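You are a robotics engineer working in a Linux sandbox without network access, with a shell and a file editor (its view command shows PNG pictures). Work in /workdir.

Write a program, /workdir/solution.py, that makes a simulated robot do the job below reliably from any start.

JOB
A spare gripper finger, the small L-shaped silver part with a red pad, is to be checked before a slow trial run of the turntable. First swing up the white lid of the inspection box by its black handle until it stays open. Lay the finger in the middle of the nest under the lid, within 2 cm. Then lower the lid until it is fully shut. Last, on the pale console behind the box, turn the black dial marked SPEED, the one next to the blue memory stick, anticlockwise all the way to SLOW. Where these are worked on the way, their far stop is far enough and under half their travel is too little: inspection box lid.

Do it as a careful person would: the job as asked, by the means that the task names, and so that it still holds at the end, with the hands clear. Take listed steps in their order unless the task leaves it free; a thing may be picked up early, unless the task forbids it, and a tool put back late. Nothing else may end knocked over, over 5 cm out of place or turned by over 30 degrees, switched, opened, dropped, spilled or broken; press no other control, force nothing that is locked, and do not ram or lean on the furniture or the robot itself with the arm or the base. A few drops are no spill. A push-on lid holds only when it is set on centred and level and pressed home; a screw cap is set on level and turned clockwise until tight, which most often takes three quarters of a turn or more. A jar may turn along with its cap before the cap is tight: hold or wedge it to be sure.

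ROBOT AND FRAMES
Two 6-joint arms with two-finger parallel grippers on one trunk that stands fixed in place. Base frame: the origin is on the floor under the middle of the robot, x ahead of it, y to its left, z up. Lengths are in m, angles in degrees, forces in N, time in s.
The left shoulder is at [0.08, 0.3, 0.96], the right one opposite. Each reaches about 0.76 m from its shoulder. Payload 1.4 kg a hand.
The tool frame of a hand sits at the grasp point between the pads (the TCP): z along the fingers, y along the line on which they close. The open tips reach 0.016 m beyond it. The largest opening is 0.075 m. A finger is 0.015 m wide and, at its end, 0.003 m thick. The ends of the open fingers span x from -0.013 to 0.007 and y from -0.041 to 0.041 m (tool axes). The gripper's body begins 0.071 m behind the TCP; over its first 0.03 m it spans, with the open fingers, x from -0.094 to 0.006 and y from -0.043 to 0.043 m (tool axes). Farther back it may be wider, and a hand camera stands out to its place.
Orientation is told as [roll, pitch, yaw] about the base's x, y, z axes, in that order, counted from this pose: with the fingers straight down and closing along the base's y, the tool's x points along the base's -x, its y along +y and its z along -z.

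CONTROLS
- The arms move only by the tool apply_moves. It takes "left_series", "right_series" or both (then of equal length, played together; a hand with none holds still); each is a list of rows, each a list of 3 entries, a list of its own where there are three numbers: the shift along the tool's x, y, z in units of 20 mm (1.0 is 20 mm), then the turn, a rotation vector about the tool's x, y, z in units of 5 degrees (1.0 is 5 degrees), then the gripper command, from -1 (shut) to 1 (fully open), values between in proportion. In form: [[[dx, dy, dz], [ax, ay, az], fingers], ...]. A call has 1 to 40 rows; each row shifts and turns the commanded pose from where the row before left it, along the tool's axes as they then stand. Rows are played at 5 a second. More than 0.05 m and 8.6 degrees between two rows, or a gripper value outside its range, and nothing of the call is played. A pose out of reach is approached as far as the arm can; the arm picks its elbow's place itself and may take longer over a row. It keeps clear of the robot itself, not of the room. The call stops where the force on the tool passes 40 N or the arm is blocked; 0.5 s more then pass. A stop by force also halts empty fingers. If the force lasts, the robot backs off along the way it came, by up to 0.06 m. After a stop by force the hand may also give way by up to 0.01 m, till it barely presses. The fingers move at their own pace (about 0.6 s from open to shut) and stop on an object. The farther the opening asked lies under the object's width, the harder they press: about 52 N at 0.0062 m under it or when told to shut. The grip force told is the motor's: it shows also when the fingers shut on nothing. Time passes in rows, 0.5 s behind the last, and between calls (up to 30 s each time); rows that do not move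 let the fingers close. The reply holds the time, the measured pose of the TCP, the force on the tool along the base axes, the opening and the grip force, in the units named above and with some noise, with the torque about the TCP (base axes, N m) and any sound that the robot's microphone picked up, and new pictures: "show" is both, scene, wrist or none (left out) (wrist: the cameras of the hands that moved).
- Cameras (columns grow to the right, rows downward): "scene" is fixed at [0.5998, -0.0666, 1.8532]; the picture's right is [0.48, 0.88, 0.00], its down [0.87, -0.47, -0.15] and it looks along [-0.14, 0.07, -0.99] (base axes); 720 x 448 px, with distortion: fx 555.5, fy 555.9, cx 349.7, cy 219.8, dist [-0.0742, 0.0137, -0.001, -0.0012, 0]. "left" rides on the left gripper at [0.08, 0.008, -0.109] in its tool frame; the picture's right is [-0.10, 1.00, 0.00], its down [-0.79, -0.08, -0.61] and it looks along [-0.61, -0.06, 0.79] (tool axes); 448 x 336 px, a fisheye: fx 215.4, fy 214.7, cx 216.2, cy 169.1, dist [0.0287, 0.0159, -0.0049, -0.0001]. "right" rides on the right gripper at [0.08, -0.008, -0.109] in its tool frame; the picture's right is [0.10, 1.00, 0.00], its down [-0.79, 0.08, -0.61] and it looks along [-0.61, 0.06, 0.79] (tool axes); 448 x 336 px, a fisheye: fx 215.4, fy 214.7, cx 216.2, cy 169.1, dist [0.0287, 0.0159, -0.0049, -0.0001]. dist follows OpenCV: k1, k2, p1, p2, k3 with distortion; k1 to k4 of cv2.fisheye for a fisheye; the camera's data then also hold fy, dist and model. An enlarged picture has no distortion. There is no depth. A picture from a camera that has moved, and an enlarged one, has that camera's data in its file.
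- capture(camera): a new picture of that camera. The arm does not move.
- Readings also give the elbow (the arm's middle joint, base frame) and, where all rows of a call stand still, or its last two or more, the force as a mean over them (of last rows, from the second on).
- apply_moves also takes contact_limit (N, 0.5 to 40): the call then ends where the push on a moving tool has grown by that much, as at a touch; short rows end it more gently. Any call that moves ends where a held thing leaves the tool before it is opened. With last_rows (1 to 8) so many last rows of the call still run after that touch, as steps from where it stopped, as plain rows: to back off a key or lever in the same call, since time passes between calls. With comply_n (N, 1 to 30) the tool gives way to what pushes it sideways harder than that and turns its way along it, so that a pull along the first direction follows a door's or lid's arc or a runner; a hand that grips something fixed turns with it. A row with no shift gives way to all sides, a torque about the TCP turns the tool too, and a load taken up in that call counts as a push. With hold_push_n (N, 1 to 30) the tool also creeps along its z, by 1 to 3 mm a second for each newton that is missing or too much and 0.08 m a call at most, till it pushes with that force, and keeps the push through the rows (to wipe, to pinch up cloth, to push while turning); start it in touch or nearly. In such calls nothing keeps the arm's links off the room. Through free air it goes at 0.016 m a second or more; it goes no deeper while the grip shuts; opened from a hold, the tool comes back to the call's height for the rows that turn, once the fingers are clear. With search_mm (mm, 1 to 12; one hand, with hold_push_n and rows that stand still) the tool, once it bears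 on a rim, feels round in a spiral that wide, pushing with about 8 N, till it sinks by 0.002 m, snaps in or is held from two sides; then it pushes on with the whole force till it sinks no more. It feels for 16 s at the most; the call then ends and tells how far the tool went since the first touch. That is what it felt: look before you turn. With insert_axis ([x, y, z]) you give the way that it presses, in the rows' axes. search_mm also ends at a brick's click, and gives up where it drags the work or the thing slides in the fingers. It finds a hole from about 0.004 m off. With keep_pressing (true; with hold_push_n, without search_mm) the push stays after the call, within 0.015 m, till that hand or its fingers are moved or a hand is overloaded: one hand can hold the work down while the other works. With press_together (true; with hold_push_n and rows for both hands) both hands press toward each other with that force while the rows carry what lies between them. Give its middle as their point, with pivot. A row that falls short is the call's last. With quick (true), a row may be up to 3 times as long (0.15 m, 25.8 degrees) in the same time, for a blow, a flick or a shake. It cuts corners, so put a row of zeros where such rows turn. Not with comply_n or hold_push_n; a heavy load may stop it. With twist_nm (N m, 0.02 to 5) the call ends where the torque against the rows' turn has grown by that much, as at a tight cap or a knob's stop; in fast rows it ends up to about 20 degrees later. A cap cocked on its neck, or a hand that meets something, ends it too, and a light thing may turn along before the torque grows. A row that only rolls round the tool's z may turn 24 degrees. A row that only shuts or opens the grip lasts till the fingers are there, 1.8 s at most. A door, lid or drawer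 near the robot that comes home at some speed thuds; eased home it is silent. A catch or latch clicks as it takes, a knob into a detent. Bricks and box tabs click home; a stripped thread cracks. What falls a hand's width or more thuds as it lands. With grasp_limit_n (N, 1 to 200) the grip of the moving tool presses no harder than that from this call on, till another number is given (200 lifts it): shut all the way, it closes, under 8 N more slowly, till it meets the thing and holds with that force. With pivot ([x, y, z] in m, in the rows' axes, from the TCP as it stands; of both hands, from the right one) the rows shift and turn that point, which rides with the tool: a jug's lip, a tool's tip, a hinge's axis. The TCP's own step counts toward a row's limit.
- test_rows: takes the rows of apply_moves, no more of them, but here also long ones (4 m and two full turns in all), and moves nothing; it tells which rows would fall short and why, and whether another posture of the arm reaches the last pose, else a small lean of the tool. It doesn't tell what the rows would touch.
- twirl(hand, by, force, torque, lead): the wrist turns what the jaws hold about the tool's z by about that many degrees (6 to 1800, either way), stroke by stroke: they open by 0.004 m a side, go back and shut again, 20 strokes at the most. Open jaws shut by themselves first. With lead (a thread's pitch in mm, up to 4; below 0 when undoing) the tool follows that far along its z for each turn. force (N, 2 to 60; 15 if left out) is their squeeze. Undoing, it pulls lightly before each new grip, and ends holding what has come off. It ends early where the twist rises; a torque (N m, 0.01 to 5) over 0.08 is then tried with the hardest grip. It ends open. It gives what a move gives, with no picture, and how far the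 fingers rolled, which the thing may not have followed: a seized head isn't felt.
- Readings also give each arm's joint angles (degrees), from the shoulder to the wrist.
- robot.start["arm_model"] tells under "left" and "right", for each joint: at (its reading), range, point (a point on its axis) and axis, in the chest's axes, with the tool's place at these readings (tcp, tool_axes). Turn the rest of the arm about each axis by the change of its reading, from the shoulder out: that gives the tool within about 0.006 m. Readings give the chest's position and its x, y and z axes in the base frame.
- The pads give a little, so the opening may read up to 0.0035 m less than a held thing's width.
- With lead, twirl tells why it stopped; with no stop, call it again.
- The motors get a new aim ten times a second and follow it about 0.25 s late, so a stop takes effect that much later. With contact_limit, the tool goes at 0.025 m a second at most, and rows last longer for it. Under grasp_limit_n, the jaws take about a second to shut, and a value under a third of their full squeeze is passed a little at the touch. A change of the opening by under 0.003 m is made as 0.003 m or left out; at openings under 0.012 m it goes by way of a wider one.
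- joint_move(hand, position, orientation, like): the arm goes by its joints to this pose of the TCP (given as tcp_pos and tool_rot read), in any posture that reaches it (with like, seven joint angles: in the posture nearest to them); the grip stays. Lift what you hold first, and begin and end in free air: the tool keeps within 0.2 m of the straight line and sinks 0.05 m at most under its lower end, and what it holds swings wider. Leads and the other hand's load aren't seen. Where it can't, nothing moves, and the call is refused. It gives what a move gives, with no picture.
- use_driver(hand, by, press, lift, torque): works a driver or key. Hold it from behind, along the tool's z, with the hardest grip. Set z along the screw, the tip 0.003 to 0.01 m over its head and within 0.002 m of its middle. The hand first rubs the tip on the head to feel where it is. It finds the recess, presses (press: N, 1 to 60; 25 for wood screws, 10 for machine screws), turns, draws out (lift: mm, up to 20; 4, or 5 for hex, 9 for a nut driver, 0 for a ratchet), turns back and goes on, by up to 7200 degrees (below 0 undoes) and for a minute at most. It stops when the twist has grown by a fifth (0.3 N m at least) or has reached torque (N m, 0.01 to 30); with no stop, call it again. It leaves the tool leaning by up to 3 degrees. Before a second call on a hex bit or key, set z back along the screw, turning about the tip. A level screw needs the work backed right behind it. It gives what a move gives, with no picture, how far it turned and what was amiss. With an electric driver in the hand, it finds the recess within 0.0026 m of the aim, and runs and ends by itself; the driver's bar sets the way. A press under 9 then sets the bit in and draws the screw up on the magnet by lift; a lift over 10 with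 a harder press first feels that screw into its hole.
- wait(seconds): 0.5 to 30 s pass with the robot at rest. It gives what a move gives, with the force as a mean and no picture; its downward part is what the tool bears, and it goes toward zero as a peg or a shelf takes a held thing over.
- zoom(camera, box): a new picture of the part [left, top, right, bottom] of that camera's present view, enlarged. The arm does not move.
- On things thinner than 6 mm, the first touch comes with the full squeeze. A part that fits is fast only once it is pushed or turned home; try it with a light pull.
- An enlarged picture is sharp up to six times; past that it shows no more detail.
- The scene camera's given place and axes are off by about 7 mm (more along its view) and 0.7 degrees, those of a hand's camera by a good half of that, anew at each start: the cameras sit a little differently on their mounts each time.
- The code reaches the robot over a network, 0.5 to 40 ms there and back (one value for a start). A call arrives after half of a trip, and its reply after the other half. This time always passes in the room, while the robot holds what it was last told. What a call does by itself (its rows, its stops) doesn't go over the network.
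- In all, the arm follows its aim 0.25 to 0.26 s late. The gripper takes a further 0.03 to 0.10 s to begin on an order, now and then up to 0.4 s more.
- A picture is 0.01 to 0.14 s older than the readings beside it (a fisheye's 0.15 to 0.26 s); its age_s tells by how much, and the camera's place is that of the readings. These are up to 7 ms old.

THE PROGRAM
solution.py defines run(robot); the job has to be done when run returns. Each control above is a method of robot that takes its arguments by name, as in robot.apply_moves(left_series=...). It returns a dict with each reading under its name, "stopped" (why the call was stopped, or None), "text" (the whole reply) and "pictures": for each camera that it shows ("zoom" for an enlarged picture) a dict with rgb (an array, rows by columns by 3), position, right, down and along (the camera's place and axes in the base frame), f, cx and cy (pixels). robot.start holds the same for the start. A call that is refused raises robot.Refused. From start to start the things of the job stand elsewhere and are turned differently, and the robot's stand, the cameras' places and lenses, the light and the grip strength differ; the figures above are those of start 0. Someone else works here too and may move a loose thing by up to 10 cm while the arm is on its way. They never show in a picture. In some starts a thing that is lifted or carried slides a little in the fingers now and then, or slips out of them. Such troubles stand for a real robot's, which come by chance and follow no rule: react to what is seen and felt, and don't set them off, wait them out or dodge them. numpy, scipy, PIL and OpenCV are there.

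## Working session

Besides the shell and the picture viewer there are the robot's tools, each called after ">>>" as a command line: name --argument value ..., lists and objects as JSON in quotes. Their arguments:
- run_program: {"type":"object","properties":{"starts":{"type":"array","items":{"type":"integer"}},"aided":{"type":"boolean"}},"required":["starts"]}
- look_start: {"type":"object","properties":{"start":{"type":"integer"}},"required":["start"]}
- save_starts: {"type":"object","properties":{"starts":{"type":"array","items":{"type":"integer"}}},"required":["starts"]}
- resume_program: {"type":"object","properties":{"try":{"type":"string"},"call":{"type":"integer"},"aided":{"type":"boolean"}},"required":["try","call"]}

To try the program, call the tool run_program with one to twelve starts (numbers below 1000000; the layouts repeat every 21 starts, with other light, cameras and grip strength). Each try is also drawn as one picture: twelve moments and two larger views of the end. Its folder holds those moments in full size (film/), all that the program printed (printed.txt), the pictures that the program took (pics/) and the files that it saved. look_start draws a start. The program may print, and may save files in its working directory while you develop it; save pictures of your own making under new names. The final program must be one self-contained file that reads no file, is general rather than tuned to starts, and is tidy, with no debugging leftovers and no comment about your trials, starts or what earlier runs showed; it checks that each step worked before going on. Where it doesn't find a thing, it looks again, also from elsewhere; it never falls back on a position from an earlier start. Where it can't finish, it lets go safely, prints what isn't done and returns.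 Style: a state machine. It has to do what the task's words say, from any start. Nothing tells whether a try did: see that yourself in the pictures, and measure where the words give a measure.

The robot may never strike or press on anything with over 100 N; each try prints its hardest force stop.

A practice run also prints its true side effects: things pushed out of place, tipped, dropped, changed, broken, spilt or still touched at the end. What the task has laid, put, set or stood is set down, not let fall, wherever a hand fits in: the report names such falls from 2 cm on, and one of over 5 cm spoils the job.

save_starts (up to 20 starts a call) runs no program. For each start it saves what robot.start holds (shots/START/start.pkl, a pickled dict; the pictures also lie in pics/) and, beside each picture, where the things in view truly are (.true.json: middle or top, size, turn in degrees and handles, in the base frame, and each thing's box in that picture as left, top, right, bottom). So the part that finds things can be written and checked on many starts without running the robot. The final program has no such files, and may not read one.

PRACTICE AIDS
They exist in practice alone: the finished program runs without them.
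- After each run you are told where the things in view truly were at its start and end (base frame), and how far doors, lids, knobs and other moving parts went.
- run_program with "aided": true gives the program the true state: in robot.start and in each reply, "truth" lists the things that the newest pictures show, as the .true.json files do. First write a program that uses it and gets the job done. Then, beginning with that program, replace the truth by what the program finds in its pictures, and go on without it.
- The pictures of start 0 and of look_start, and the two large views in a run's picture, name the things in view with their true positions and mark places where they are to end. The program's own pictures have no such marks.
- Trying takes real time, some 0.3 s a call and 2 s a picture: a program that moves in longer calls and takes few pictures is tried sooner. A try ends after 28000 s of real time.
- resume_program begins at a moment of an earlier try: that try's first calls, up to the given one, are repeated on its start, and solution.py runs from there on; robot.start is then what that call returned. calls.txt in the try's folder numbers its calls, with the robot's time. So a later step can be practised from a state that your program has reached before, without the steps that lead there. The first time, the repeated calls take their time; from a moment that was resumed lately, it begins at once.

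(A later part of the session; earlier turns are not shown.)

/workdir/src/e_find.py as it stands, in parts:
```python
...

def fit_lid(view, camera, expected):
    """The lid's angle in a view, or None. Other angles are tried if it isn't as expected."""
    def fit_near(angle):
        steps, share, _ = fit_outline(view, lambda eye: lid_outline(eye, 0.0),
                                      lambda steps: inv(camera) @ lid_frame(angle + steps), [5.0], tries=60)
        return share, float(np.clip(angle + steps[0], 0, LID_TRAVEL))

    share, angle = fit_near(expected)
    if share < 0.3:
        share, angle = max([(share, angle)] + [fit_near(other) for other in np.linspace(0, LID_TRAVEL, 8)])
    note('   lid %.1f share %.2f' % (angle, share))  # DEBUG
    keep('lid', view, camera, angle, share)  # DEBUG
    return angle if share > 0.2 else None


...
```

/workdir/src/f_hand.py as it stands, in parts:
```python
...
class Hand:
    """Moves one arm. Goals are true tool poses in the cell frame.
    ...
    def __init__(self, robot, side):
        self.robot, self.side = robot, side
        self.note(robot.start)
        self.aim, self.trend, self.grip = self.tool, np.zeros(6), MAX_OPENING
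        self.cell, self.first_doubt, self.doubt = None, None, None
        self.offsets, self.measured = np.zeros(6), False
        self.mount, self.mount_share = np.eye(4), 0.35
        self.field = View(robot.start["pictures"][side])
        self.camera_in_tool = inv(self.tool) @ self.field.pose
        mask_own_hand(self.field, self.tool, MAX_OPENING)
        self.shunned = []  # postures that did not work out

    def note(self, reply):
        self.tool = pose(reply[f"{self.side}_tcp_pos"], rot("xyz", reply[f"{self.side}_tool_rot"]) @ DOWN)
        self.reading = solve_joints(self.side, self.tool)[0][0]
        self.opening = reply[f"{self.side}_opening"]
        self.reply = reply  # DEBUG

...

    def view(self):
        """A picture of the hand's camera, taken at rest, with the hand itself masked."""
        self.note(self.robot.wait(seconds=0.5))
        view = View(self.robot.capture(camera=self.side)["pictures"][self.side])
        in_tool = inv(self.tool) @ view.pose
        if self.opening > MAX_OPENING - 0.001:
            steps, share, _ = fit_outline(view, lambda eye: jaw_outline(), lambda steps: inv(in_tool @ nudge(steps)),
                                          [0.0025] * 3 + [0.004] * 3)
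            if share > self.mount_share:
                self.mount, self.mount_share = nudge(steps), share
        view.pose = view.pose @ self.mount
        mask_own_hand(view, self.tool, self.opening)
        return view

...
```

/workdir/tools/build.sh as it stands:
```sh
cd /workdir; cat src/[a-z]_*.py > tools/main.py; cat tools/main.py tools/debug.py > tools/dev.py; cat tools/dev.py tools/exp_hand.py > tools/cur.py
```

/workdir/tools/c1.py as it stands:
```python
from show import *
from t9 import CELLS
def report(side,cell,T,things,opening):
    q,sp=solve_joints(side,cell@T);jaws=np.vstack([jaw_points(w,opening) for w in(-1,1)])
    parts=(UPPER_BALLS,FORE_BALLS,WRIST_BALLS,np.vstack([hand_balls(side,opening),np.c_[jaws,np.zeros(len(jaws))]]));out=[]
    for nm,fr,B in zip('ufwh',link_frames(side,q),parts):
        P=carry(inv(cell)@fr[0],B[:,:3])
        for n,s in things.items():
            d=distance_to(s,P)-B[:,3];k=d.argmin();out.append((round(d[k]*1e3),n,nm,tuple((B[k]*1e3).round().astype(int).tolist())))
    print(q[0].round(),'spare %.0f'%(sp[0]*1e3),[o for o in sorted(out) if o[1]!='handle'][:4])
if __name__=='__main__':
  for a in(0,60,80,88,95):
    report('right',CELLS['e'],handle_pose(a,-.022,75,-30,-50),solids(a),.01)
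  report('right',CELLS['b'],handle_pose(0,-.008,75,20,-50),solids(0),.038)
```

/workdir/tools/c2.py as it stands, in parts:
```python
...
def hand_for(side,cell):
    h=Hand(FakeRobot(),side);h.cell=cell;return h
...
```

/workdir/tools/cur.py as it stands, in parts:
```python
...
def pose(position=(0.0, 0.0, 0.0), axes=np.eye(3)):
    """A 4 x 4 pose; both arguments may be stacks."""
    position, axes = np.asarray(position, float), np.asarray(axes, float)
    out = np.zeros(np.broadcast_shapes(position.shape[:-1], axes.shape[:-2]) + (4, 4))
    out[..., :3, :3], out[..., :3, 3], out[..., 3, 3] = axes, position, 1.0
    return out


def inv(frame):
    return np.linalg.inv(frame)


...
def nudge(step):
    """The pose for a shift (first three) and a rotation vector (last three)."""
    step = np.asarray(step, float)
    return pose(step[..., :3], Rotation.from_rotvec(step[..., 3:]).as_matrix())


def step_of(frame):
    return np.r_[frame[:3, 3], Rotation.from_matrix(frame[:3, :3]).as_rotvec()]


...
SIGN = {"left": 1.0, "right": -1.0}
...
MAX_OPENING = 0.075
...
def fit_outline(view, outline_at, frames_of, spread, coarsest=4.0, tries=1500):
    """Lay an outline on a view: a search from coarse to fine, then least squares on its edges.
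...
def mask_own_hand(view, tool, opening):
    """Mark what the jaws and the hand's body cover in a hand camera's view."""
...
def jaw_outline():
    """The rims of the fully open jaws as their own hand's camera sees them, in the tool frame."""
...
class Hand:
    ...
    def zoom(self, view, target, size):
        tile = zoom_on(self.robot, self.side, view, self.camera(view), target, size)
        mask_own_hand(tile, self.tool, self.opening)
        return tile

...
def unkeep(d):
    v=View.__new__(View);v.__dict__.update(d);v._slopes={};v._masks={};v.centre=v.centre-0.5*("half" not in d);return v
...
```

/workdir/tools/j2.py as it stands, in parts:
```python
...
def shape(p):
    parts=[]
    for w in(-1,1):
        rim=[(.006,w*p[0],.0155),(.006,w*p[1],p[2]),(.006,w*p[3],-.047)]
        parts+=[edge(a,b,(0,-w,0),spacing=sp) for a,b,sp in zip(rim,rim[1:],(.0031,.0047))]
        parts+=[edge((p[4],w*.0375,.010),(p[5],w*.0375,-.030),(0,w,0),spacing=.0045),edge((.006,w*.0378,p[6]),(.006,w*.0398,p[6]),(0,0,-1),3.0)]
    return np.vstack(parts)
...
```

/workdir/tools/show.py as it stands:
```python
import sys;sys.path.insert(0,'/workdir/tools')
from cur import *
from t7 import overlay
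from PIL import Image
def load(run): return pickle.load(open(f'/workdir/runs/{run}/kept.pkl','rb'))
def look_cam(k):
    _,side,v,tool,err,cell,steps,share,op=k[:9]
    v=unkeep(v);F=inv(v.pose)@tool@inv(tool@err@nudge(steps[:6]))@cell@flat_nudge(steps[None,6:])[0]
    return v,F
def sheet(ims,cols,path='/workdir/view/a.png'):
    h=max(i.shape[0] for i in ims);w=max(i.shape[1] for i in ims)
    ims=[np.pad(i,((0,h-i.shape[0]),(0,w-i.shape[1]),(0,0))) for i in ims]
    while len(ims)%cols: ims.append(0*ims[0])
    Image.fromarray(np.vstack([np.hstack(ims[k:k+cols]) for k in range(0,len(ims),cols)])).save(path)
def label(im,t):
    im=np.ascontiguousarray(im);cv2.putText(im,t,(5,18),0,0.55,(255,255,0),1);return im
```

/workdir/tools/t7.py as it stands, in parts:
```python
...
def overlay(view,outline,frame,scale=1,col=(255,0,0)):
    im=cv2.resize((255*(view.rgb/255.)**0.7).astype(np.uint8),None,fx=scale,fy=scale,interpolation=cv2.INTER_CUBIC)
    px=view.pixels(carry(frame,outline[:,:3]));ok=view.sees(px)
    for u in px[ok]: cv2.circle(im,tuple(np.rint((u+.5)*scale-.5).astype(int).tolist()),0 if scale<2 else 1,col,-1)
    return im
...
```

```bash
cd /workdir/runs; grep -c THUD 030*/log.txt | grep -v ":0"; grep ODD 030*/log.txt | cut -c1-150; for d in 030_*; do echo $d $(grep -E "swung" $d/log.txt | awk '{printf "%s/%s ",$2,$4}') "|" $(grep tile $d/log.txt | tail -1 | cut -c20-90); done; for s in 457; do sed -n '/FIND_FINGER/,/LAY_FINGER/p' 030_start$s/log.txt | grep -vE "travel|look|settle" | cut -c1-150 | sed '/LAY_FINGER/q'; done; grep -E "tile|close" 030_start460/log.txt 030_start481/log.txt| cut -c1-120
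```

```text
030_start460/log.txt:1
030_start469/log.txt:1
030_start460/log.txt:ODD left 96.0 ['stopped in row 10 (left hand): the held thing left the tool; the commanded pose is now the measured one'] [ 33.  
030_start443 92.7/97.0 94.5/99.5 94.7/102.0 -2.9/-2.0 -3.2/-4.5 | 8] share 0.45 [ 2.9 1.8 831.7] yaw -60 up 1
030_start448 92.7/97.0 95.6/99.5 96.3/102.0 -1.3/-2.0 -1.6/-4.5 | 8] share 0.47 [ 3.3 -6.8 832. ] yaw -61 up 1
030_start455 92.6/97.0 93.8/99.5 94.0/102.0 -2.3/-2.0 -2.6/-4.5 | 8] share 0.45 [ 1.6 -2.1 832. ] yaw -81 up 1
030_start457 92.8/97.0 95.5/99.5 97.7/102.0 98.2/104.5 -1.4/-2.0 -1.5/-4.5 | 8] share 0.41 [ 1.4 -7.7 831.7] yaw -59 up 1
030_start458 94.0/97.0 96.8/99.5 97.3/102.0 -1.2/-2.0 -1.5/-4.5 | 8] share 0.45 [ 1.6 -1.8 832. ] yaw -91 up 1
030_start460 93.1/97.0 95.7/99.5 96.8/102.0 97.0/104.5 -1.3/-2.0 -1.6/-4.5 | 8] share 0.36 [ -0.8 -3.5 832.4] yaw -60 up -1
030_start469 91.9/97.0 94.6/99.5 95.5/102.0 -0.7/-2.0 -2.1/-4.5 -2.5/-7.0 | 8] share 0.44 [ 4.1 -4.6 831.9] yaw -60 up 1
030_start476 91.6/97.0 94.0/99.5 94.3/102.0 -2.6/-2.0 -2.8/-4.5 | 8] share 0.46 [ 4.5 -1.5 832.1] yaw -82 up 1
030_start479 94.2/97.0 95.6/99.5 95.8/102.0 -0.3/-2.0 -0.6/-4.5 | 8] share 0.46 [ 2.9 -6. 831.8] yaw -87 up 1
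030_start481 91.8/97.0 95.0/99.5 95.4/102.0 -1.5/-2.0 -1.8/-4.5 | 8] share 0.47 [ 1.8 -0.1 832. ] yaw -60 up 1
FIND_FINGER 68.3 6.6
   tile [0.04 0.22 0.8 ] share 0.47 [  2.2 155.  808.1] yaw 0 up 1
TAKE_FINGER 74.5 6.6
  plan left 3.858589085849087 (0.03, 0.052, 'hd -10 pitch 43', 'hd -60 pitch 43')
   close share 0.09 [  7.4 158.2 810.3] yaw -4 up 1
TROUBLE the finger is no longer where it was
FIND_FINGER 89.0 6.6
   tile [0.   0.16 0.8 ] share 0.45 [ 67.1 149.8 808. ] yaw -6 up 1
TAKE_FINGER 93.0 6.6
  plan left 3.829327839241249 (0.03, 0.052, 'hd -16 pitch 43', 'hd -60 pitch 43')
   close share 0.42 [ 66.2 150.4 808.3] yaw -5 up 1
      approach [-0.7  0.5 -3. ] [1.2, -0.3, 1.5]
   at finger t 109.6 at [ 37.  153.9 821.4] hd -15 pitch 43 aim-tool [ 2. -3. 10.] F [-2.9, 0.3, -0.5] T [0.01, -0.05, 0.02] open 0.051 gf 0.1 []
   gripped t 112.3 at [ 38.3 154.  823.2] hd -15 pitch 43 aim-tool [ 1. -3.  8.] F [3.5, 0.0, -0.7] T [0.01, 0.04, 0.0] open 0.0 gf 0.1 []
TROUBLE the jaws missed the finger
FIND_FINGER 116.6 6.6
   tile [0.06 0.16 0.8 ] share 0.46 [ 72.  140.3 808.1] yaw 9 up 1
TAKE_FINGER 123.0 6.6
  plan left 6.168486521601804 (0.012, 0.024, 'hd -1 pitch 46', 'hd -50 pitch 46')
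DRAW_FINGER 123.0 6.6
  plan left 0.9089 [(array([0.064, 0.134, 0.821]), array([ 0.69, -0.19, -0.69])), (array([0.039, 0.223, 0.821]), array([ 0.69, -0.19, -0.69]))]
   close share 0.48 [ 70.3 139.2 808.9] yaw 9 up 1
   down t 151.4 at [ 65.3 132.3 821.6] hd -15 pitch 46 aim-tool [ -6.   2. -14.] F [-1.6, -0.2, 1.3] T [0.02, 0.12, 0.03] open 0.0 gf 38.7 []
   drawn t 156.9 at [ 44.4 217.1 822.5] hd -16 pitch 47 aim-tool [-6.  7.  1.] F [6.4, -1.5, -0.2] T [0.02, 0.04, 0.05] open 0.0 gf 38.5 []
FIND_FINGER 158.4 6.6
   tile [0.04 0.22 0.8 ] share 0.42 [ 51.4 214.6 807.9] yaw -22 up 1
TAKE_FINGER 163.6 6.6
  plan left 2.8418143611668523 (0.03, 0.052, 'hd -22 pitch 43', 'hd -60 pitch 43')
   close share 0.43 [ 49.4 215.7 808.1] yaw -21 up 1
      approach [-0.2 -0.6  0.5] [0.8, -0.5, 2.3]
   at finger t 179.9 at [ 21.8 225.6 820.4] hd -21 pitch 43 aim-tool [-3.  2. -9.] F [0.8, -0.5, 2.3] T [-0.04, 0.07, 0.06] open 0.0521 gf 0.0 []
   gripped t 181.8 at [ 21.9 225.8 818.1] hd -21 pitch 43 aim-tool [-3.  2. -7.] F [1.9, 0.3, 1.4] T [0.01, 0.15, 0.09] open 0.0289 gf 29.0 []
LAY_FINGER 181.8 6.6
030_start460/log.txt:   tile [0.04 0.22 0.8 ] share 0.50 [ 45.8 210.8 808. ] yaw 0 up 1
030_start460/log.txt:   close share 0.51 [ 45. 211. 809.] yaw 1 up 1
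030_start460/log.txt:   tile [0.02 0.08 0.8 ] share 0.41 [ 43.3 161.5 807.6] yaw -7 up -1
030_start460/log.txt:   close share 0.29 [ 42.9 161.6 808. ] yaw -6 up -1
030_start460/log.txt:   tile [0.  0.  0.8] share 0.36 [ -0.8  -3.5 832.4] yaw -60 up -1
030_start481/log.txt:   tile [0.04 0.22 0.8 ] share 0.46 [ 45.8 210.8 807.9] yaw 0 up 1
030_start481/log.txt:   close share 0.03 [ 47.6 203.7 809.1] yaw 6 up 1
030_start481/log.txt:   tile [0.04 0.22 0.8 ] share 0.47 [102.2 166.8 808. ] yaw -13 up 1
030_start481/log.txt:   close share 0.42 [101.4 166.7 807.1] yaw -12 up 1
030_start481/log.txt:   tile [0.  0.  0.8] share 0.47 [  1.8  -0.1 832. ] yaw -60 up 1
```

```bash
cd /workdir; grep -E "^[0-9]+ 1(0[3-9]|1[0-7])\." runs/030_start457/calls.txt; grep -B8 -A3 "at finger t 109.6" runs/030_start457/log.txt | cut -c1-180; cat > solution.py <<'E'
from PIL import Image
def run(robot):
    def shot(n):
        r=robot.zoom(camera='left',box=[130,110,300,260]);Image.fromarray(r['pictures']['zoom']['rgb']).save(f'z{n}.png')
        print([t for t in r.get('truth',[]) if 'finger' in str(t)] if isinstance(r.get('truth'),list) else str(r.get('truth'))[:0])
    shot(0)
    for n,o in enumerate((0.036,0.030,0.022)):
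        r=robot.apply_moves(left_series=[[[0,0,0],[0,0,0],2*o/0.075-1]]*3,grasp_limit_n=30);print(r['left_opening'],r['left_grasp_force'],r['left_tcp_pos']);shot(n+1)
E
```

```text
34 103.5 s apply_moves
35 104.5 s wait
36 104.5 s capture
37 105.5 s zoom
38 107.4 s apply_moves
39 108.7 s apply_moves
40 109.6 s apply_moves
41 112.3 s apply_moves
42 113.2 s apply_moves
43 115.1 s apply_moves
44 116.6 s apply_moves
   tile [0.   0.16 0.8 ] share 0.45 [ 67.1 149.8 808. ] yaw -6 up 1
TAKE_FINGER 93.0 6.6
  plan left 3.829327839241249 (0.03, 0.052, 'hd -16 pitch 43', 'hd -60 pitch 43')
      travel [ 1.1 -1.3 -4.7] [ 0.   1.1 -1.1  0.5 -0.3 -0. ] [ 1.  1. -1. -1. -1. -1.]
   look left moved [1.2 0.4 0.5] dq [ 0.   1.  -0.7 -1.   0.1  2.1] share [0.33] mount 0.35
   close share 0.42 [ 66.2 150.4 808.3] yaw -5 up 1
      approach [-0.7  0.5 -3. ] [1.2, -0.3, 1.5]
      settle [-0.2 -0.1  1.5] [-2.9, 0.3, -0.5]
   at finger t 109.6 at [ 37.  153.9 821.4] hd -15 pitch 43 aim-tool [ 2. -3. 10.] F [-2.9, 0.3, -0.5] T [0.01, -0.05, 0.02] open 0.051 gf 0.1 []
   gripped t 112.3 at [ 38.3 154.  823.2] hd -15 pitch 43 aim-tool [ 1. -3.  8.] F [3.5, 0.0, -0.7] T [0.01, 0.04, 0.0] open 0.0 gf 0.1 []
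TROUBLE the jaws missed the finger
FIND_FINGER 116.6 6.6
```

>>> resume_program --try "030_start457" --call 40 --aided true

```text
start 457: the program ran to its end; ended at 114 s after 7 calls; force stops 0; side effects: finger is still touched; picture: runs/031_start457/film.png
truly, at the start (base frame, m): inspection box lid middle [0.64, 0.116, 0.874], turned to -0.0 degrees (shut 0.0, open 95.0); gripper finger middle [0.642, 0.271, 0.808], turned -90.0 degrees; speed dial middle [0.632, -0.206, 0.872], turned to 50.0 degrees (shut 0.0, open 100.0); check button middle [0.59, 0.203, 0.831], slid to -0.0 (shut 0.0, open 0.003); memory stick middle [0.57, -0.206, 0.89], turned -180.0 degrees; save button middle [0.578, -0.095, 0.863], slid to -0.0 (shut 0.0, open 0.003); reset button middle [0.63, -0.095, 0.863], slid to -0.0 (shut 0.0, open 0.003); socket screw middle [0.772, 0.195, 0.805], turned 68.0 degrees; direction dial middle [0.714, -0.206, 0.872], turned to 0.0 degrees (shut 0.0, open 90.0); socket screw middle [0.778, 0.128, 0.805], turned -112.0 degrees; home button middle [0.682, -0.095, 0.863], slid to -0.0 (shut 0.0, open 0.003)
truly, at the end (base frame, m): inspection box lid middle [0.64, 0.007, 0.901], turned to 95.0 degrees (shut 0.0, open 95.0); gripper finger middle [0.707, 0.263, 0.808], turned -91.0 degrees; inspection box nest top [0.64, 0.113, 0.824], turned -180.0 degrees; speed dial middle [0.632, -0.206, 0.872], turned to 50.0 degrees (shut 0.0, open 100.0); check button middle [0.59, 0.203, 0.831], slid to -0.0 (shut 0.0, open 0.003); socket screw middle [0.772, 0.195, 0.805], turned 68.0 degrees; socket screw middle [0.778, 0.128, 0.805], turned -112.0 degrees; iron plate middle [0.88, 0.17, 0.816], turned 176.0 degrees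; iron plate middle [0.865, 0.035, 0.816], turned -178.0 degrees; memory stick middle [0.57, -0.206, 0.89], turned -180.0 degrees; home button middle [0.682, -0.095, 0.863], slid to -0.0 (shut 0.0, open 0.003); save button middle [0.578, -0.095, 0.863], slid to -0.0 (shut 0.0, open 0.003); reset button middle [0.63, -0.095, 0.863], slid to -0.0 (shut 0.0, open 0.003); start button middle [0.734, -0.095, 0.863], slid to -0.0 (shut 0.0, open 0.003); iron plate middle [1.045, 0.165, 0.816], turned -177.0 degrees; dust cap middle [0.985, 0.015, 0.813], turned -180.0 degrees
truly, parts that move: inspection box lid turns from 0 (shut) to 95 (open) degrees: -0 at the start, -0 to 95 on the way, 95 at the end; speed dial turns from 0 (shut) to 100 (open) degrees: 50 at the start, 50 to 50 on the way, 50 at the end; check button slides from 0 (shut) to 3 (open) mm: -0 at the start, -0 to -0 on the way, -0 at the end; save button slides from 0 (shut) to 3 (open) mm: -0 at the start, -0 to -0 on the way, -0 at the end; reset button slides from 0 (shut) to 3 (open) mm: -0 at the start, -0 to -0 on the way, -0 at the end; direction dial turns from 0 (shut) to 90 (open) degrees: 0 at the start, 0 to 0 on the way, 0 at the end; home button slides from 0 (shut) to 3 (open) mm: -0 at the start, -0 to -0 on the way, -0 at the end; start button slides from 0 (shut) to 3 (open) mm: -0 at the start, -0 to -0 on the way, -0 at the end
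[{'name': 'gripper finger', 'centre': [0.707, 0.266, 0.808], 'size': [0.03, 0.055, 0.016], 'yaw': -96.0, 'tilt': 0, 'foot_top_z': [0.8, 0.816]}]
0.0367 0.1 [0.6719, 0.2699, 0.8265]
[{'name': 'gripper finger', 'centre': [0.707, 0.266, 0.808], 'size': [0.03, 0.055, 0.016], 'yaw': -96.0, 'tilt': 0, 'foot_top_z': [0.8, 0.816]}]
0.0316 0.0 [0.672, 0.2701, 0.8266]
[{'name': 'gripper finger', 'centre': [0.707, 0.266, 0.808], 'size': [0.03, 0.055, 0.016], 'yaw': -96.0, 'tilt': 0, 'foot_top_z': [0.8, 0.816]}]
0.0216 0.1 [0.672, 0.2704, 0.8268]
[{'name': 'gripper finger', 'centre': [0.707, 0.263, 0.808], 'size': [0.03, 0.055, 0.016], 'yaw': -91.0, 'tilt': 0, 'foot_top_z': [0.8, 0.816]}]
```

```bash
cd /workdir/runs/031_start457; python -c "
from PIL import Image
I=[Image.open(f'z{n}.png') for n in (0,3)];w,h=I[0].size
S=Image.new('RGB',(2*w,h));[S.paste(i,(k*w,0)) for k,i in enumerate(I)];S.save('/workdir/view/a.png');print(S.size)"; grep -h "mount" ../030_start457/log.txt | cut -c1-130 | head -20; for d in ../028_* ../030_*; do echo -n "$(grep -h 'look left' $d/log.txt | tail -1 | sed 's/.*mount //')/$(grep -h 'look right' $d/log.txt | tail -1 | sed 's/.*mount //') "; done
```

```text
(896, 448)
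   look left moved [-1.7 -6.3 -4.1] dq [ 0.1  0.5  0.2 -1.   0.4  1.9] share [0.38, 0.38] mount 0.35
   look left moved [0. 0. 0.] dq [ 0.1  0.5  0.2 -1.   0.4  1.9] share [0.23] mount 0.35
   look left moved [-1.6 -3.  -0.6] dq [ 0.3  0.5  0.2 -0.7  0.   2. ] share [0.37] mount 0.35
   look left moved [2.5 3.5 1.2] dq [ 0.1  1.  -0.7 -0.7  0.3  2.2] share [0.32] mount 0.35
   look left moved [1.2 0.4 0.5] dq [ 0.   1.  -0.7 -1.   0.1  2.1] share [0.33] mount 0.35
   look left moved [ 0.3 -0.9  0.8] dq [ 0.1  0.9 -0.7 -1.   0.1  2.2] share [0.32] mount 0.35
   look left moved [-0.7  0.1 -0.9] dq [ 0.   1.  -0.7 -0.9 -0.   2.5] share [0.34] mount 0.35
   look left moved [-0.6 -3.   0. ] dq [ 0.3  1.2 -0.9 -0.9 -0.2  2.5] share [0.36] mount 0.35
   look left moved [-1.4  0.4 -2.2] dq [ 0.3  1.3 -0.9 -0.4 -0.1  2.1] share [0.39] mount 0.35
   look left moved [7.  2.3 7.2] dq [-0.3  0.3 -0.2 -0.7 -0.9  0.9] share [0.29] mount 0.35
   look left moved [ 0.5  2.2 -1.4] dq [-0.4  0.4 -0.1 -0.7 -0.3  1.2] share [0.39] mount 0.36
   look right moved [-8.  -4.2 -2.1] dq [-0.2 -0.1  0.3  1.2 -0.1 -1.1] share [0.37, 0.37] mount 0.52
   look right moved [ 0.6 -0.1 -0.6] dq [-0.1 -0.   0.3  1.1  0.1 -0.7] share [0.46] mount 0.52
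   look right moved [-0.3 -0.6  0.5] dq [-0.2 -0.1  0.3  1.1 -0.  -1. ] share [0.37] mount 0.52
0.35/0.72 0.57/0.67 0.77/0.46 0.56/0.83 0.55/0.65 0.56/0.71 0.50/0.72 0.51/0.72 0.55/0.80 0.59/0.79 0.54/0.64 0.53/0.78 0.67/0.47 0.56/0.74 0.62/0.68 0.36/0.52 0.59/ 0.53/0.41 0.50/0.74 0.58/0.61 0.65/ 0.62/0.47 
```

View /workdir/view/a.png

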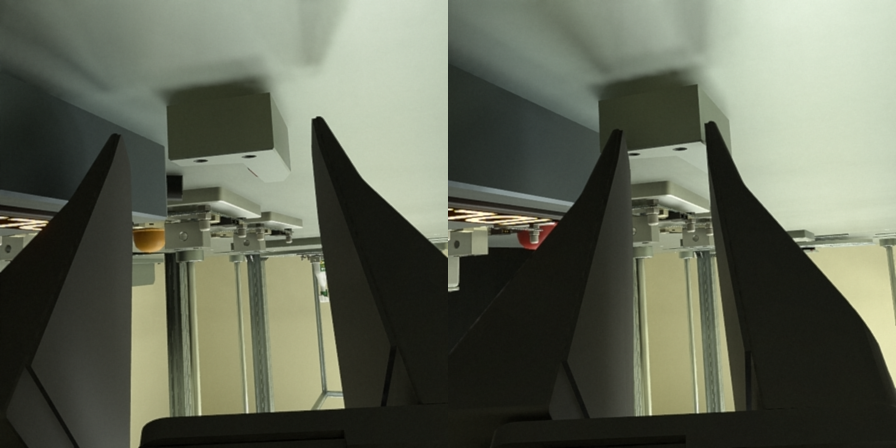

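```bash
cd /workdir/tools; export OMP_NUM_THREADS=1 OPENBLAS_NUM_THREADS=1; cat > m1.py <<'E'
from show import *
np.set_printoptions(suppress=True,linewidth=200,precision=1)
ims=[]
for run in sys.argv[1:]:
    st=None;n=0
    for k in load(run):
        if k[0]=='look' and k[1]=='left' and k[8]>0.074:
            v=unkeep(k[2]);v.blind=0*v.blind;in_tool=inv(k[3])@v.pose
            steps,share,_=fit_outline(v,lambda e:jaw_outline(),lambda s:inv(in_tool@nudge(s)),[0.0025]*3+[0.004]*3)
            print(run,'%.2f'%share,steps*1e3,((in_tool@nudge(steps))[:3,3]*1e3));n+=1
            if n<3:
                im=overlay(v,jaw_outline(),inv(in_tool@nudge(steps)),2);ims.append(im[260:672,200:680] if im.shape[0]>400 else im)
sheet(ims,2)
E
timeout 200 python m1.py 030_start457 028_start420
```

```text
030_start457 0.33 [-0.9 -2.4 -0.1 -0.  -0.7 -0.7] [  83.1    8.5 -108.9]
030_start457 0.30 [ 4.9 -1.8  0.5  0.1  2.2  0.5] [  81.8   11.9 -109.4]
030_start457 0.30 [ 4.8 -1.7  0.3  0.1  2.1  0.2] [  81.6   11.8 -109.3]
030_start457 0.42 [ 2.  -0.4  6.8 -0.1  0.4 -1.4] [  78.7   10.4 -102.7]
028_start420 0.37 [ 0.1 -0.1  0.4 -0.5 -0.2 -0.6] [  78.3    8.7 -108.9]
```

View /workdir/view/a.png

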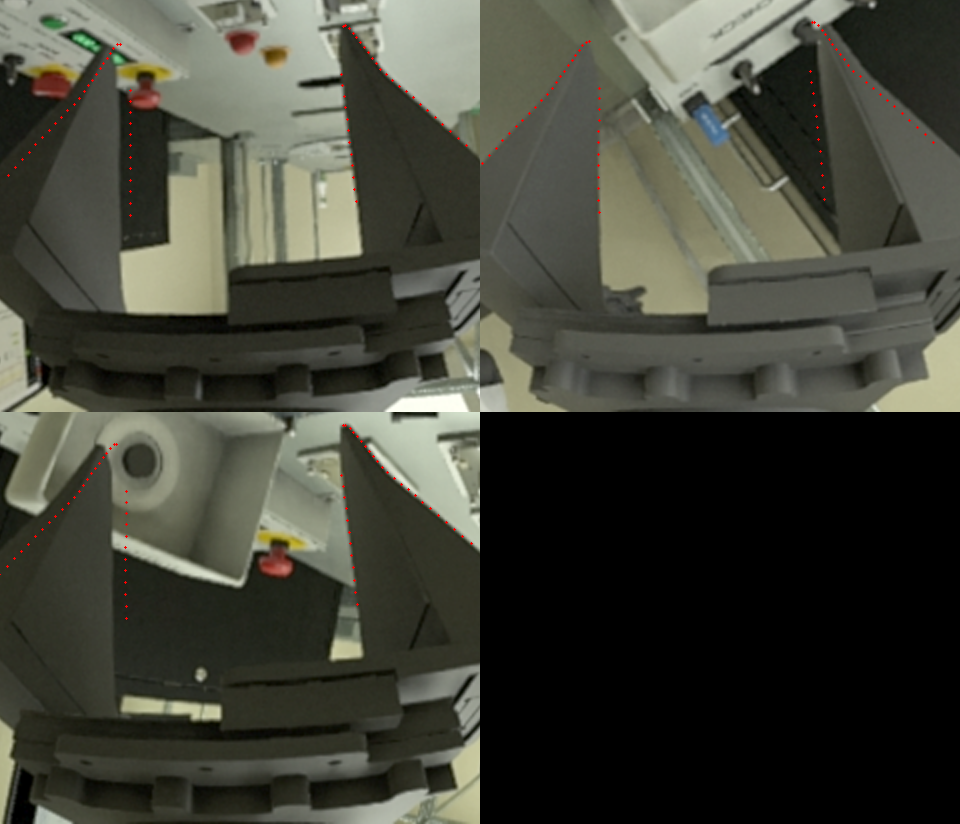

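```bash
cd /workdir/tools; export OMP_NUM_THREADS=1 OPENBLAS_NUM_THREADS=1; cat > m2.py <<'E'
from show import *
from c2 import hand_for,CELLS
import glob,os,time
np.set_printoptions(suppress=True,linewidth=200,precision=1)
NOM={s:hand_for(s,CELLS['a']).camera_in_tool for s in SIGN}
runs=sorted(os.path.basename(os.path.dirname(p)) for p in glob.glob('/workdir/runs/%s*/kept.pkl'%sys.argv[1]))
for run in runs:
  K=load(run)
  for side in SIGN:
    R=[]
    for k in K:
        if k[0]=='look' and k[1]==side and k[8]>0.074 and len(R)<3:
            v=unkeep(k[2]);v.blind=0*v.blind;used=step_of(inv(NOM[side])@inv(k[3])@v.pose)
            steps,share,_=fit_outline(v,lambda e:jaw_outline(),lambda s:inv(NOM[side]@nudge(s)),[0.003,0.003,0.006]+[0.005]*3,6.0,3000)
            R.append((share,steps))
    if R: print(run[-3:],side[0],'used',used[:3]*1e3,' '.join('%.2f%s'%(s,t[:3]*1e3) for s,t in R),flush=True)
E
(timeout 500 python m2.py 028_start42 > /tmp/m1.txt & timeout 500 python m2.py 030_start4[456] > /tmp/m2.txt; wait); cat /tmp/m1.txt /tmp/m2.txt
```

```text
420 l used [1.5 0.1 0.3] 0.55[ 4.2 -1.1 11. ]
420 r used [ 0.   0.6 -5.3] 0.68[ 0.1  0.2 -5.7] 0.74[ 0.1  0.4 -6.2] 0.73[ 0.1  0.4 -6. ]
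421 l used [-1.5 -5.7  1.1] 0.58[-1.4 -5.7  1.6]
421 r used [ 0.6 -1.7 -8.6] 0.71[  0.5  -1.2 -10.5] 0.81[  0.5  -1.3 -10.5] 0.78[  0.5  -1.2 -10.5]
422 l used [-2.4  1.4 -1.3] 0.49[-2.6  1.4 -1.1] 0.74[-2.5  1.4 -1.7] 0.75[-2.4  1.5 -1.6]
422 r used [-3.   2.6 -1.5] 0.47[-3.2  2.8 -2.3] 0.45[-3.2  2.6 -1.7]
424 l used [-4.1 -3.5  0.4] 0.56[-4.  -3.4  0.3]
424 r used [3.6 1.8 1.8] 0.77[3.8 1.9 1.9] 0.83[3.8 1.9 2. ] 0.83[3.8 1.8 2. ]
425 l used [-2.1 -3.4 -1.3] 0.55[-1.9 -3.3 -1.5]
425 r used [-2.4  0.4  3. ] 0.63[-2.6 -0.1  3.9] 0.69[-2.7 -0.   3.4] 0.67[-2.7  0.   3.4]
426 l used [-0.8  1.4  1.2] 0.57[-0.6  1.2  1.2]
426 r used [-2.9 -2.6 -3. ] 0.69[-3.  -3.  -3.4] 0.72[-3.  -3.1 -3.3] 0.75[-3.  -3.1 -3.3]
428 l used [-0.8 -0.7 -0.8] 0.52[-0.5 -1.1 -0.4]
428 r used [ 0.6 -0.4  2.5] 0.71[ 0.9 -0.9  3.1] 0.74[ 1.  -0.7  2.9] 0.74[ 1.  -0.7  2.8]
429 l used [-2.1 -2.5  3. ] 0.54[-1.8 -2.6  4. ]
429 r used [1.4 0.5 0.5] 0.72[2.  0.5 0.5] 0.78[2.1 0.7 0.4] 0.61[1.9 0.8 0.1]
443 l used [ 0.1 -0.7  3.5] 0.46[ 0.4 -1.2  5.4] 0.71[ 0.3 -0.8  3.4] 0.69[ 0.2 -0.8  3.8]
443 r used [-4.2 -0.3 -2.1] 0.50[-3.9 -0.2 -2.3] 0.49[-3.9 -0.3 -2.4]
448 l used [ 3.5 -0.1  0.2] 0.56[ 3.4 -0.2  0.2]
448 r used [ 5.3  2.5 -1.2] 0.59[ 5.4  2.5 -0.6] 0.66[ 5.6  2.8 -1.7] 0.62[ 5.4  2.6 -1.2]
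455 l used [-1.2 -1.5 -0.2] 0.52[-0.7 -2.2  1.5] 0.62[-0.8 -1.8 -0.2] 0.56[-0.6 -1.8  0.4]
455 r used [-2.4  0.8  6.7] 0.73[-2.2  0.5  7.6] 0.75[-2.3  0.4  7.6]
457 l used [-0.5 -1.  -2.1] 0.28[-1.9 -4.8 -6.7] 0.29[ 5.5 -2.4 -5.5] 0.29[ 6.4 -2.1 -9. ]
457 r used [ 0.1 -6.4 -4.8] 0.50[-0.3 -6.5 -5.3] 0.55[-0.4 -6.3 -6.6]
458 l used [ 0.3  1.7 -4.9] 0.62[ 0.4  2.1 -4.3] 0.60[ 0.2  2.  -5.4] 0.66[ 0.3  2.2 -5.8]
460 l used [-1.8  1.8  0.2] 0.48[ 0.3  0.5 -0.6] 0.38[ 0.3  2.  -3.4] 0.37[ 0.3  2.  -3.3]
460 r used [-2.4  4.2  2.9] 0.36[-2.   4.   4.3] 0.41[-2.   3.9  4.5]
469 l used [ 3.8 -1.7 -0.2] 0.52[ 3.9 -1.6 -0.4]
469 r used [2.2 1.7 2. ] 0.52[2.2 1.4 3. ] 0.58[2.2 1.7 2.4] 0.56[2.2 1.6 2.6]
```

```bash
cd /workdir; python - <<'E'
p='src/e_find.py';s=open(p).read()
s=s.replace('''def fit_lid(view''','''def fit_mount(view, in_tool):
    """How a hand's camera sits off its given pose in the tool frame, by the fully open jaws in its
    view, and the share of their outline that was found. It is farthest off along its view."""
    def fit_near(depth):
        guess = pose((0, 0, depth))
        steps, share, _ = fit_outline(view, lambda eye: jaw_outline(), lambda steps: inv(in_tool @ guess @ nudge(steps)),
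                                      [0.003] * 3 + [0.005] * 3, tries=800)
        return guess @ nudge(steps), share

    return max(map(fit_near, np.linspace(-0.012, 0.012, 5)), key=lambda fit: fit[1])


def fit_lid(view''')
open(p,'w').write(s)
p='src/f_hand.py';s=open(p).read()
a=s.index("        in_tool = inv(self.tool) @ view.pose\n");b=s.index("        view.pose = view.pose @ self.mount")
s=s[:a]+'''        if self.opening > MAX_OPENING - 0.001:
            mount, share = fit_mount(view, inv(self.tool) @ view.pose)
            if share > self.mount_share:
                self.mount, self.mount_share = mount, share
'''+s[b:]
open(p,'w').write(s)
E
sh tools/build.sh; cd tools; export OMP_NUM_THREADS=1 OPENBLAS_NUM_THREADS=1; python - <<'E'
s=open('m2.py').read()
a=s.index("            steps,share,_=");b=s.index("            R.append")
s=s[:a]+"            t0=time.time();M,share=fit_mount(v,NOM[side]);steps=step_of(M)\n"+s[b:]
s=s.replace("len(R)<3","len(R)<4").replace("flush=True","'%.1fs'%(time.time()-t0),flush=True")
open('m2.py','w').write(s)
E
(timeout 500 python m2.py 028_start42[01] > /tmp/m1.txt & timeout 500 python m2.py 030_start4[56] > /tmp/m2.txt; wait); cat /tmp/m1.txt /tmp/m2.txt
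```

```text
420 l used [1.5 0.1 0.3] 0.56[ 4.2 -1.2 11.4] 1.2s
420 r used [ 0.1  0.5 -5.6] 0.68[ 0.1  0.4 -5.8] 0.75[ 0.2  0.5 -6.3] 0.74[ 0.1  0.5 -6.3] 0.75[ 0.1  0.4 -6.1] 1.5s
421 l used [-1.5 -5.7  1.1] 0.58[-1.4 -5.7  1.6] 1.3s
421 r used [ 0.3 -1.4 -8.5] 0.73[  0.5  -1.3 -10.2] 0.83[  0.5  -1.2 -10.8] 0.80[  0.5  -1.1 -10.8] 0.79[  0.5  -1.2 -10.9] 1.3s
455 l used [-0.6 -1.6 -0.2] 0.52[-0.7 -2.2  1.4] 0.63[-0.8 -1.9 -0.2] 0.56[-0.6 -1.9  0.8] 0.50[-0.7 -2.   0.7] 1.2s
455 r used [-2.4  0.8  6.7] 0.74[-2.2  0.4  7.7] 0.74[-2.3  0.1  8.6] 1.0s
457 l used [ 1.3 -3.8 -1.6] 0.49[ 3.3 -5.   8.1] 0.39[ 1.8 -3.8  9.8] 0.41[ 1.8 -3.7 10.1] 0.51[ 3.3 -4.6  6.9] 1.2s
457 r used [ 0.1 -6.4 -4.8] 0.52[-0.3 -6.7 -4.6] 0.53[-0.3 -6.2 -6.8] 1.3s
458 l used [ 0.8  1.7 -4.5] 0.63[ 0.4  2.3 -5.2] 0.60[ 0.3  2.5 -6.3] 0.67[ 0.2  2.2 -5.9] 0.67[ 0.4  2.5 -5.7] 0.9s
460 l used [ 0.2  0.4 -0.7] 0.50[ 0.3  0.4 -0.3] 0.43[-2.1  0.9  7.2] 0.43[-1.1  1.2  3.6] 0.54[ 0.3  0.4 -0.4] 1.2s
460 r used [-2.4  4.2  2.9] 0.36[-2.3  4.4  2.8] 0.42[-2.1  4.1  3.8] 1.2s
469 l used [ 3.8 -1.7 -0.2] 0.54[ 3.8 -1.3 -1. ] 1.1s
469 r used [2.2 1.6 1.9] 0.53[2.2 1.2 3.6] 0.59[2.2 1.7 2.1] 0.57[2.2 1.2 3.4] 0.77[2.3 1.7 1.9] 1.0s
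```

```bash
cd /workdir; python - <<'E'
p='src/f_hand.py';s=open(p).read()
s=s.replace('''        mask_own_hand(self.field, self.tool, MAX_OPENING)
''','''        self.measure_mount(self.field)
        mask_own_hand(self.field, self.tool, MAX_OPENING)
''')
s=s.replace('''        if self.opening > MAX_OPENING - 0.001:
            mount, share = fit_mount(view, inv(self.tool) @ view.pose)
            if share > self.mount_share:
                self.mount, self.mount_share = mount, share
        view.pose''','''        self.measure_mount(view)
        view.pose''')
s=s.replace('''    def view(self):
''','''    def measure_mount(self, view):
        if self.opening > MAX_OPENING - 0.001:
            mount, share = fit_mount(view, inv(self.tool) @ view.pose)
            note('   mount', self.side, (mount[:3, 3] * 1000).round(1), '%.2f' % share)  # DEBUG
            if share > self.mount_share:
                self.mount, self.mount_share = mount, share

    def view(self):
''')
open(p,'w').write(s)
E
sh tools/build.sh; cd tools; export OMP_NUM_THREADS=1 OPENBLAS_NUM_THREADS=1; cat > m3.py <<'E'
from show import *
for s in range(int(sys.argv[1]),int(sys.argv[2])):
    class R: start=pickle.load(open(f'/workdir/shots/{s}/start.pkl','rb'))
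    print(s,*['%s %.2f'%((h.mount[:3,3]*1e3).round(1),h.mount_share) for h in (Hand(R,'left'),Hand(R,'right'))],flush=True)
E
(timeout 200 python m3.py 0 11 > /tmp/m1.txt & timeout 200 python m3.py 11 22 > /tmp/m2.txt; wait); cat /tmp/m1.txt /tmp/m2.txt
```

```text
0 [-4.1  1.5  5. ] 0.73 [-0.9 -3.1 -4.5] 0.51
1 [-1.7 -2.6  7. ] 0.71 [ 2.6  2.4 -0.8] 0.47
2 [ 0.6 -1.3  2.2] 0.62 [-0.4 -1.5 -3.2] 0.47
3 [ 5.2 -3.   4.3] 0.56 [ 1.  -3.1  4.2] 0.44
4 [-2.2  0.7  1.5] 0.62 [ 2.3 -2.5  3.3] 0.47
5 [-1.3 -1.7  6.1] 0.63 [ 3.3 -0.2 13.6] 0.44
6 [4.5 2.5 3.6] 0.65 [ 2.6 -2.5 -0.9] 0.55
7 [0.1 0.5 6.9] 0.71 [-0.9  5.   5.5] 0.51
8 [-3.9 -1.4  1.3] 0.63 [ -0.6   1.  -12.3] 0.46
9 [-4.1 -1.9 -3.5] 0.68 [ 4.2 -3.7 12.4] 0.43
10 [ 4.6 -2.7 -7.8] 0.70 [ -1.4   0.2 -11.8] 0.47
11 [ 1.7  2.1 -1.7] 0.64 [  0.    2.8 -13.3] 0.42
12 [ 0.3 -3.2  1.4] 0.61 [-2.   0.5  2.3] 0.46
13 [-4.  -6.6 -1.8] 0.57 [ 5.7 -2.5  8.3] 0.43
14 [4.3 0.2 3.4] 0.69 [ 0.5 -1.2 -2.9] 0.48
15 [-2.4 -1.  -1.5] 0.73 [-1.3  2.2 -3.7] 0.53
16 [ 3.  -1.8  6.6] 0.57 [ 1.4 -1.2  5.5] 0.46
17 [2.4 4.4 3.6] 0.64 [-2.   0.4 -3.7] 0.45
18 [-4.8 -0.4 -2. ] 0.63 [ -2.8   3.5 -12. ] 0.40
19 [ 2.3  1.1 -7.9] 0.65 [ 1.4 -0.3  5.7] 0.49
20 [-1.7 -2.9 11.3] 0.68 [ 0.1 -0.3 -5.1] 0.56
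21 [-1.7  1.2  4.1] 0.66 [-3.2  4.4  0.3] 0.47
```

```bash
cd /workdir; ls runs/030_start460/pics | head -5; cd tools; export OMP_NUM_THREADS=1 OPENBLAS_NUM_THREADS=1; cat > m4.py <<'E'
from show import *
from c2 import hand_for,CELLS
import glob,os,time
np.set_printoptions(suppress=True,linewidth=200,precision=1)
NOM={s:hand_for(s,CELLS['a']).camera_in_tool for s in SIGN}
for run in sys.argv[1:]:
  K=load(run)
  for side in SIGN:
    V=[unkeep(k[2]) for k in K if k[0]=='look' and k[1]==side and k[8]>0.074][:2]
    if not V: continue
    I=[np.array(Image.open(sorted(glob.glob(f'/workdir/runs/{run}/pics/*{side}.png'))[0]).convert('RGB'))]+[v.rgb for v in V]
    out=[]
    for name,f in (('last',lambda a:a[-1]),('mean',lambda a:np.mean(a,axis=0)),('max',lambda a:np.max(a,axis=0))):
        for n in range(2-(name=='last'),len(I)+1):
            v=unkeep(dict(V[0].__dict__,half=1));v.blind=0*v.blind;v.rgb=f(I[:n]).astype(np.uint8)
            M,share=fit_mount(v,NOM[side]);out.append('%s%d %.2f/%.0f'%(name,n,share,M[2,3]*1e3))
    print(run[-3:],side[0],' '.join(out),flush=True)
E
(timeout 500 python m4.py 030_start460 030_start457 030_start443 > /tmp/m1.txt & timeout 500 python m4.py 028_start422 028_start420 030_start481 > /tmp/m2.txt; wait); cat /tmp/m1.txt /tmp/m2.txt
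```

```text
000_left.json
000_left.png
000_right.json
000_right.png
000_scene.json
460 l last1 0.62/-3 last2 0.50/-0 last3 0.43/7 mean2 0.63/-0 mean3 0.62/-0 max2 0.61/-1 max3 0.56/-1
460 r last1 0.48/8 last2 0.36/3 last3 0.42/4 mean2 0.38/9 mean3 0.43/8 max2 0.35/9 max3 0.44/10
457 l last1 0.61/8 last2 0.49/8 last3 0.39/10 mean2 0.61/8 mean3 0.60/8 max2 0.58/8 max3 0.56/5
457 r last1 0.44/7 last2 0.52/-5 last3 0.53/-7 mean2 0.40/-5 mean3 0.47/-7 max2 0.44/-6 max3 0.52/-6
443 l last1 0.58/7 last2 0.46/6 last3 0.71/4 mean2 0.57/4 mean3 0.67/5 max2 0.59/7 max3 0.66/4
443 r last1 0.47/5 last2 0.47/-3 last3 0.49/-3 mean2 0.43/5 mean3 0.43/5 max2 0.41/7 max3 0.45/-3
422 l last1 0.57/-3 last2 0.49/-1 last3 0.75/-2 mean2 0.57/-1 mean3 0.72/-1 max2 0.62/-1 max3 0.74/-1
422 r last1 0.47/3 last2 0.47/-4 last3 0.48/-3 mean2 0.45/6 mean3 0.46/6 max2 0.43/7 max3 0.47/7
420 l last1 0.60/11 last2 0.56/11 mean2 0.66/11 max2 0.66/11
420 r last1 0.52/-7 last2 0.68/-6 last3 0.75/-6 mean2 0.67/-6 mean3 0.81/-6 max2 0.67/-6 max3 0.81/-6
481 l last1 0.59/-4 last2 0.52/-3 last3 0.63/-4 mean2 0.64/-3 mean3 0.70/-3 max2 0.62/-3 max3 0.66/-4
481 r last1 0.48/6 last2 0.46/1 last3 0.43/0 mean2 0.43/7 mean3 0.45/1 max2 0.41/9 max3 0.45/1
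```

```bash
cd /workdir/tools; export OMP_NUM_THREADS=1 OPENBLAS_NUM_THREADS=1; cat > m5.py <<'E'
from show import *
import cur
from c2 import hand_for,CELLS
import glob,os,time
np.set_printoptions(suppress=True,linewidth=200,precision=1)
NOM={s:hand_for(s,CELLS['a']).camera_in_tool for s in SIGN}
J=jaw_outline();J[:,6:9]=0
cur.jaw_outline=lambda: J
ims=[]
for run in sys.argv[2:]:
  K=load(run)
  for side in SIGN:
    V=[unkeep(k[2]) for k in K if k[0]=='look' and k[1]==side and k[8]>0.074][:2]
    if not V: continue
    I=[np.array(Image.open(sorted(glob.glob(f'/workdir/runs/{run}/pics/*{side}.png'))[0]).convert('RGB'))]+[v.rgb for v in V]
    out=[]
    for n,i in enumerate(I):
            v=unkeep(dict(V[0].__dict__,half=1));v.blind=0*v.blind;v.rgb=i
            M,share=fit_mount(v,NOM[side]);out.append('%.2f/%.0f'%(share,M[2,3]*1e3))
            if side=='right' and n<2: ims.append(overlay(v,J,inv(NOM[side]@M),2)[260:672,200:680])
    print(run[-3:],side[0],' '.join(out),flush=True)
sheet(ims[:4],2,sys.argv[1])
E
(timeout 500 python m5.py /workdir/view/a.png 030_start460 030_start443 030_start457 > /tmp/m1.txt & timeout 500 python m5.py /workdir/view/b.png 028_start422 028_start420 030_start481 > /tmp/m2.txt; wait); cat /tmp/m1.txt /tmp/m2.txt
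```

```text
460 l 0.65/-2 0.55/-2 0.65/-3
460 r 0.67/4 0.51/4 0.57/4
443 l 0.61/4 0.61/3 0.71/4
443 r 0.76/-4 0.60/-4 0.56/-3
457 l 0.63/8 0.56/5 0.60/5
457 r 0.67/-7 0.55/-5 0.57/-8
422 l 0.59/-3 0.50/-2 0.75/-1
422 r 0.75/-2 0.57/-3 0.59/-3
420 l 0.59/11 0.56/12
420 r 0.70/-6 0.69/-6 0.75/-6
481 l 0.60/-4 0.52/-6 0.63/-4
481 r 0.78/1 0.61/1 0.57/1
```

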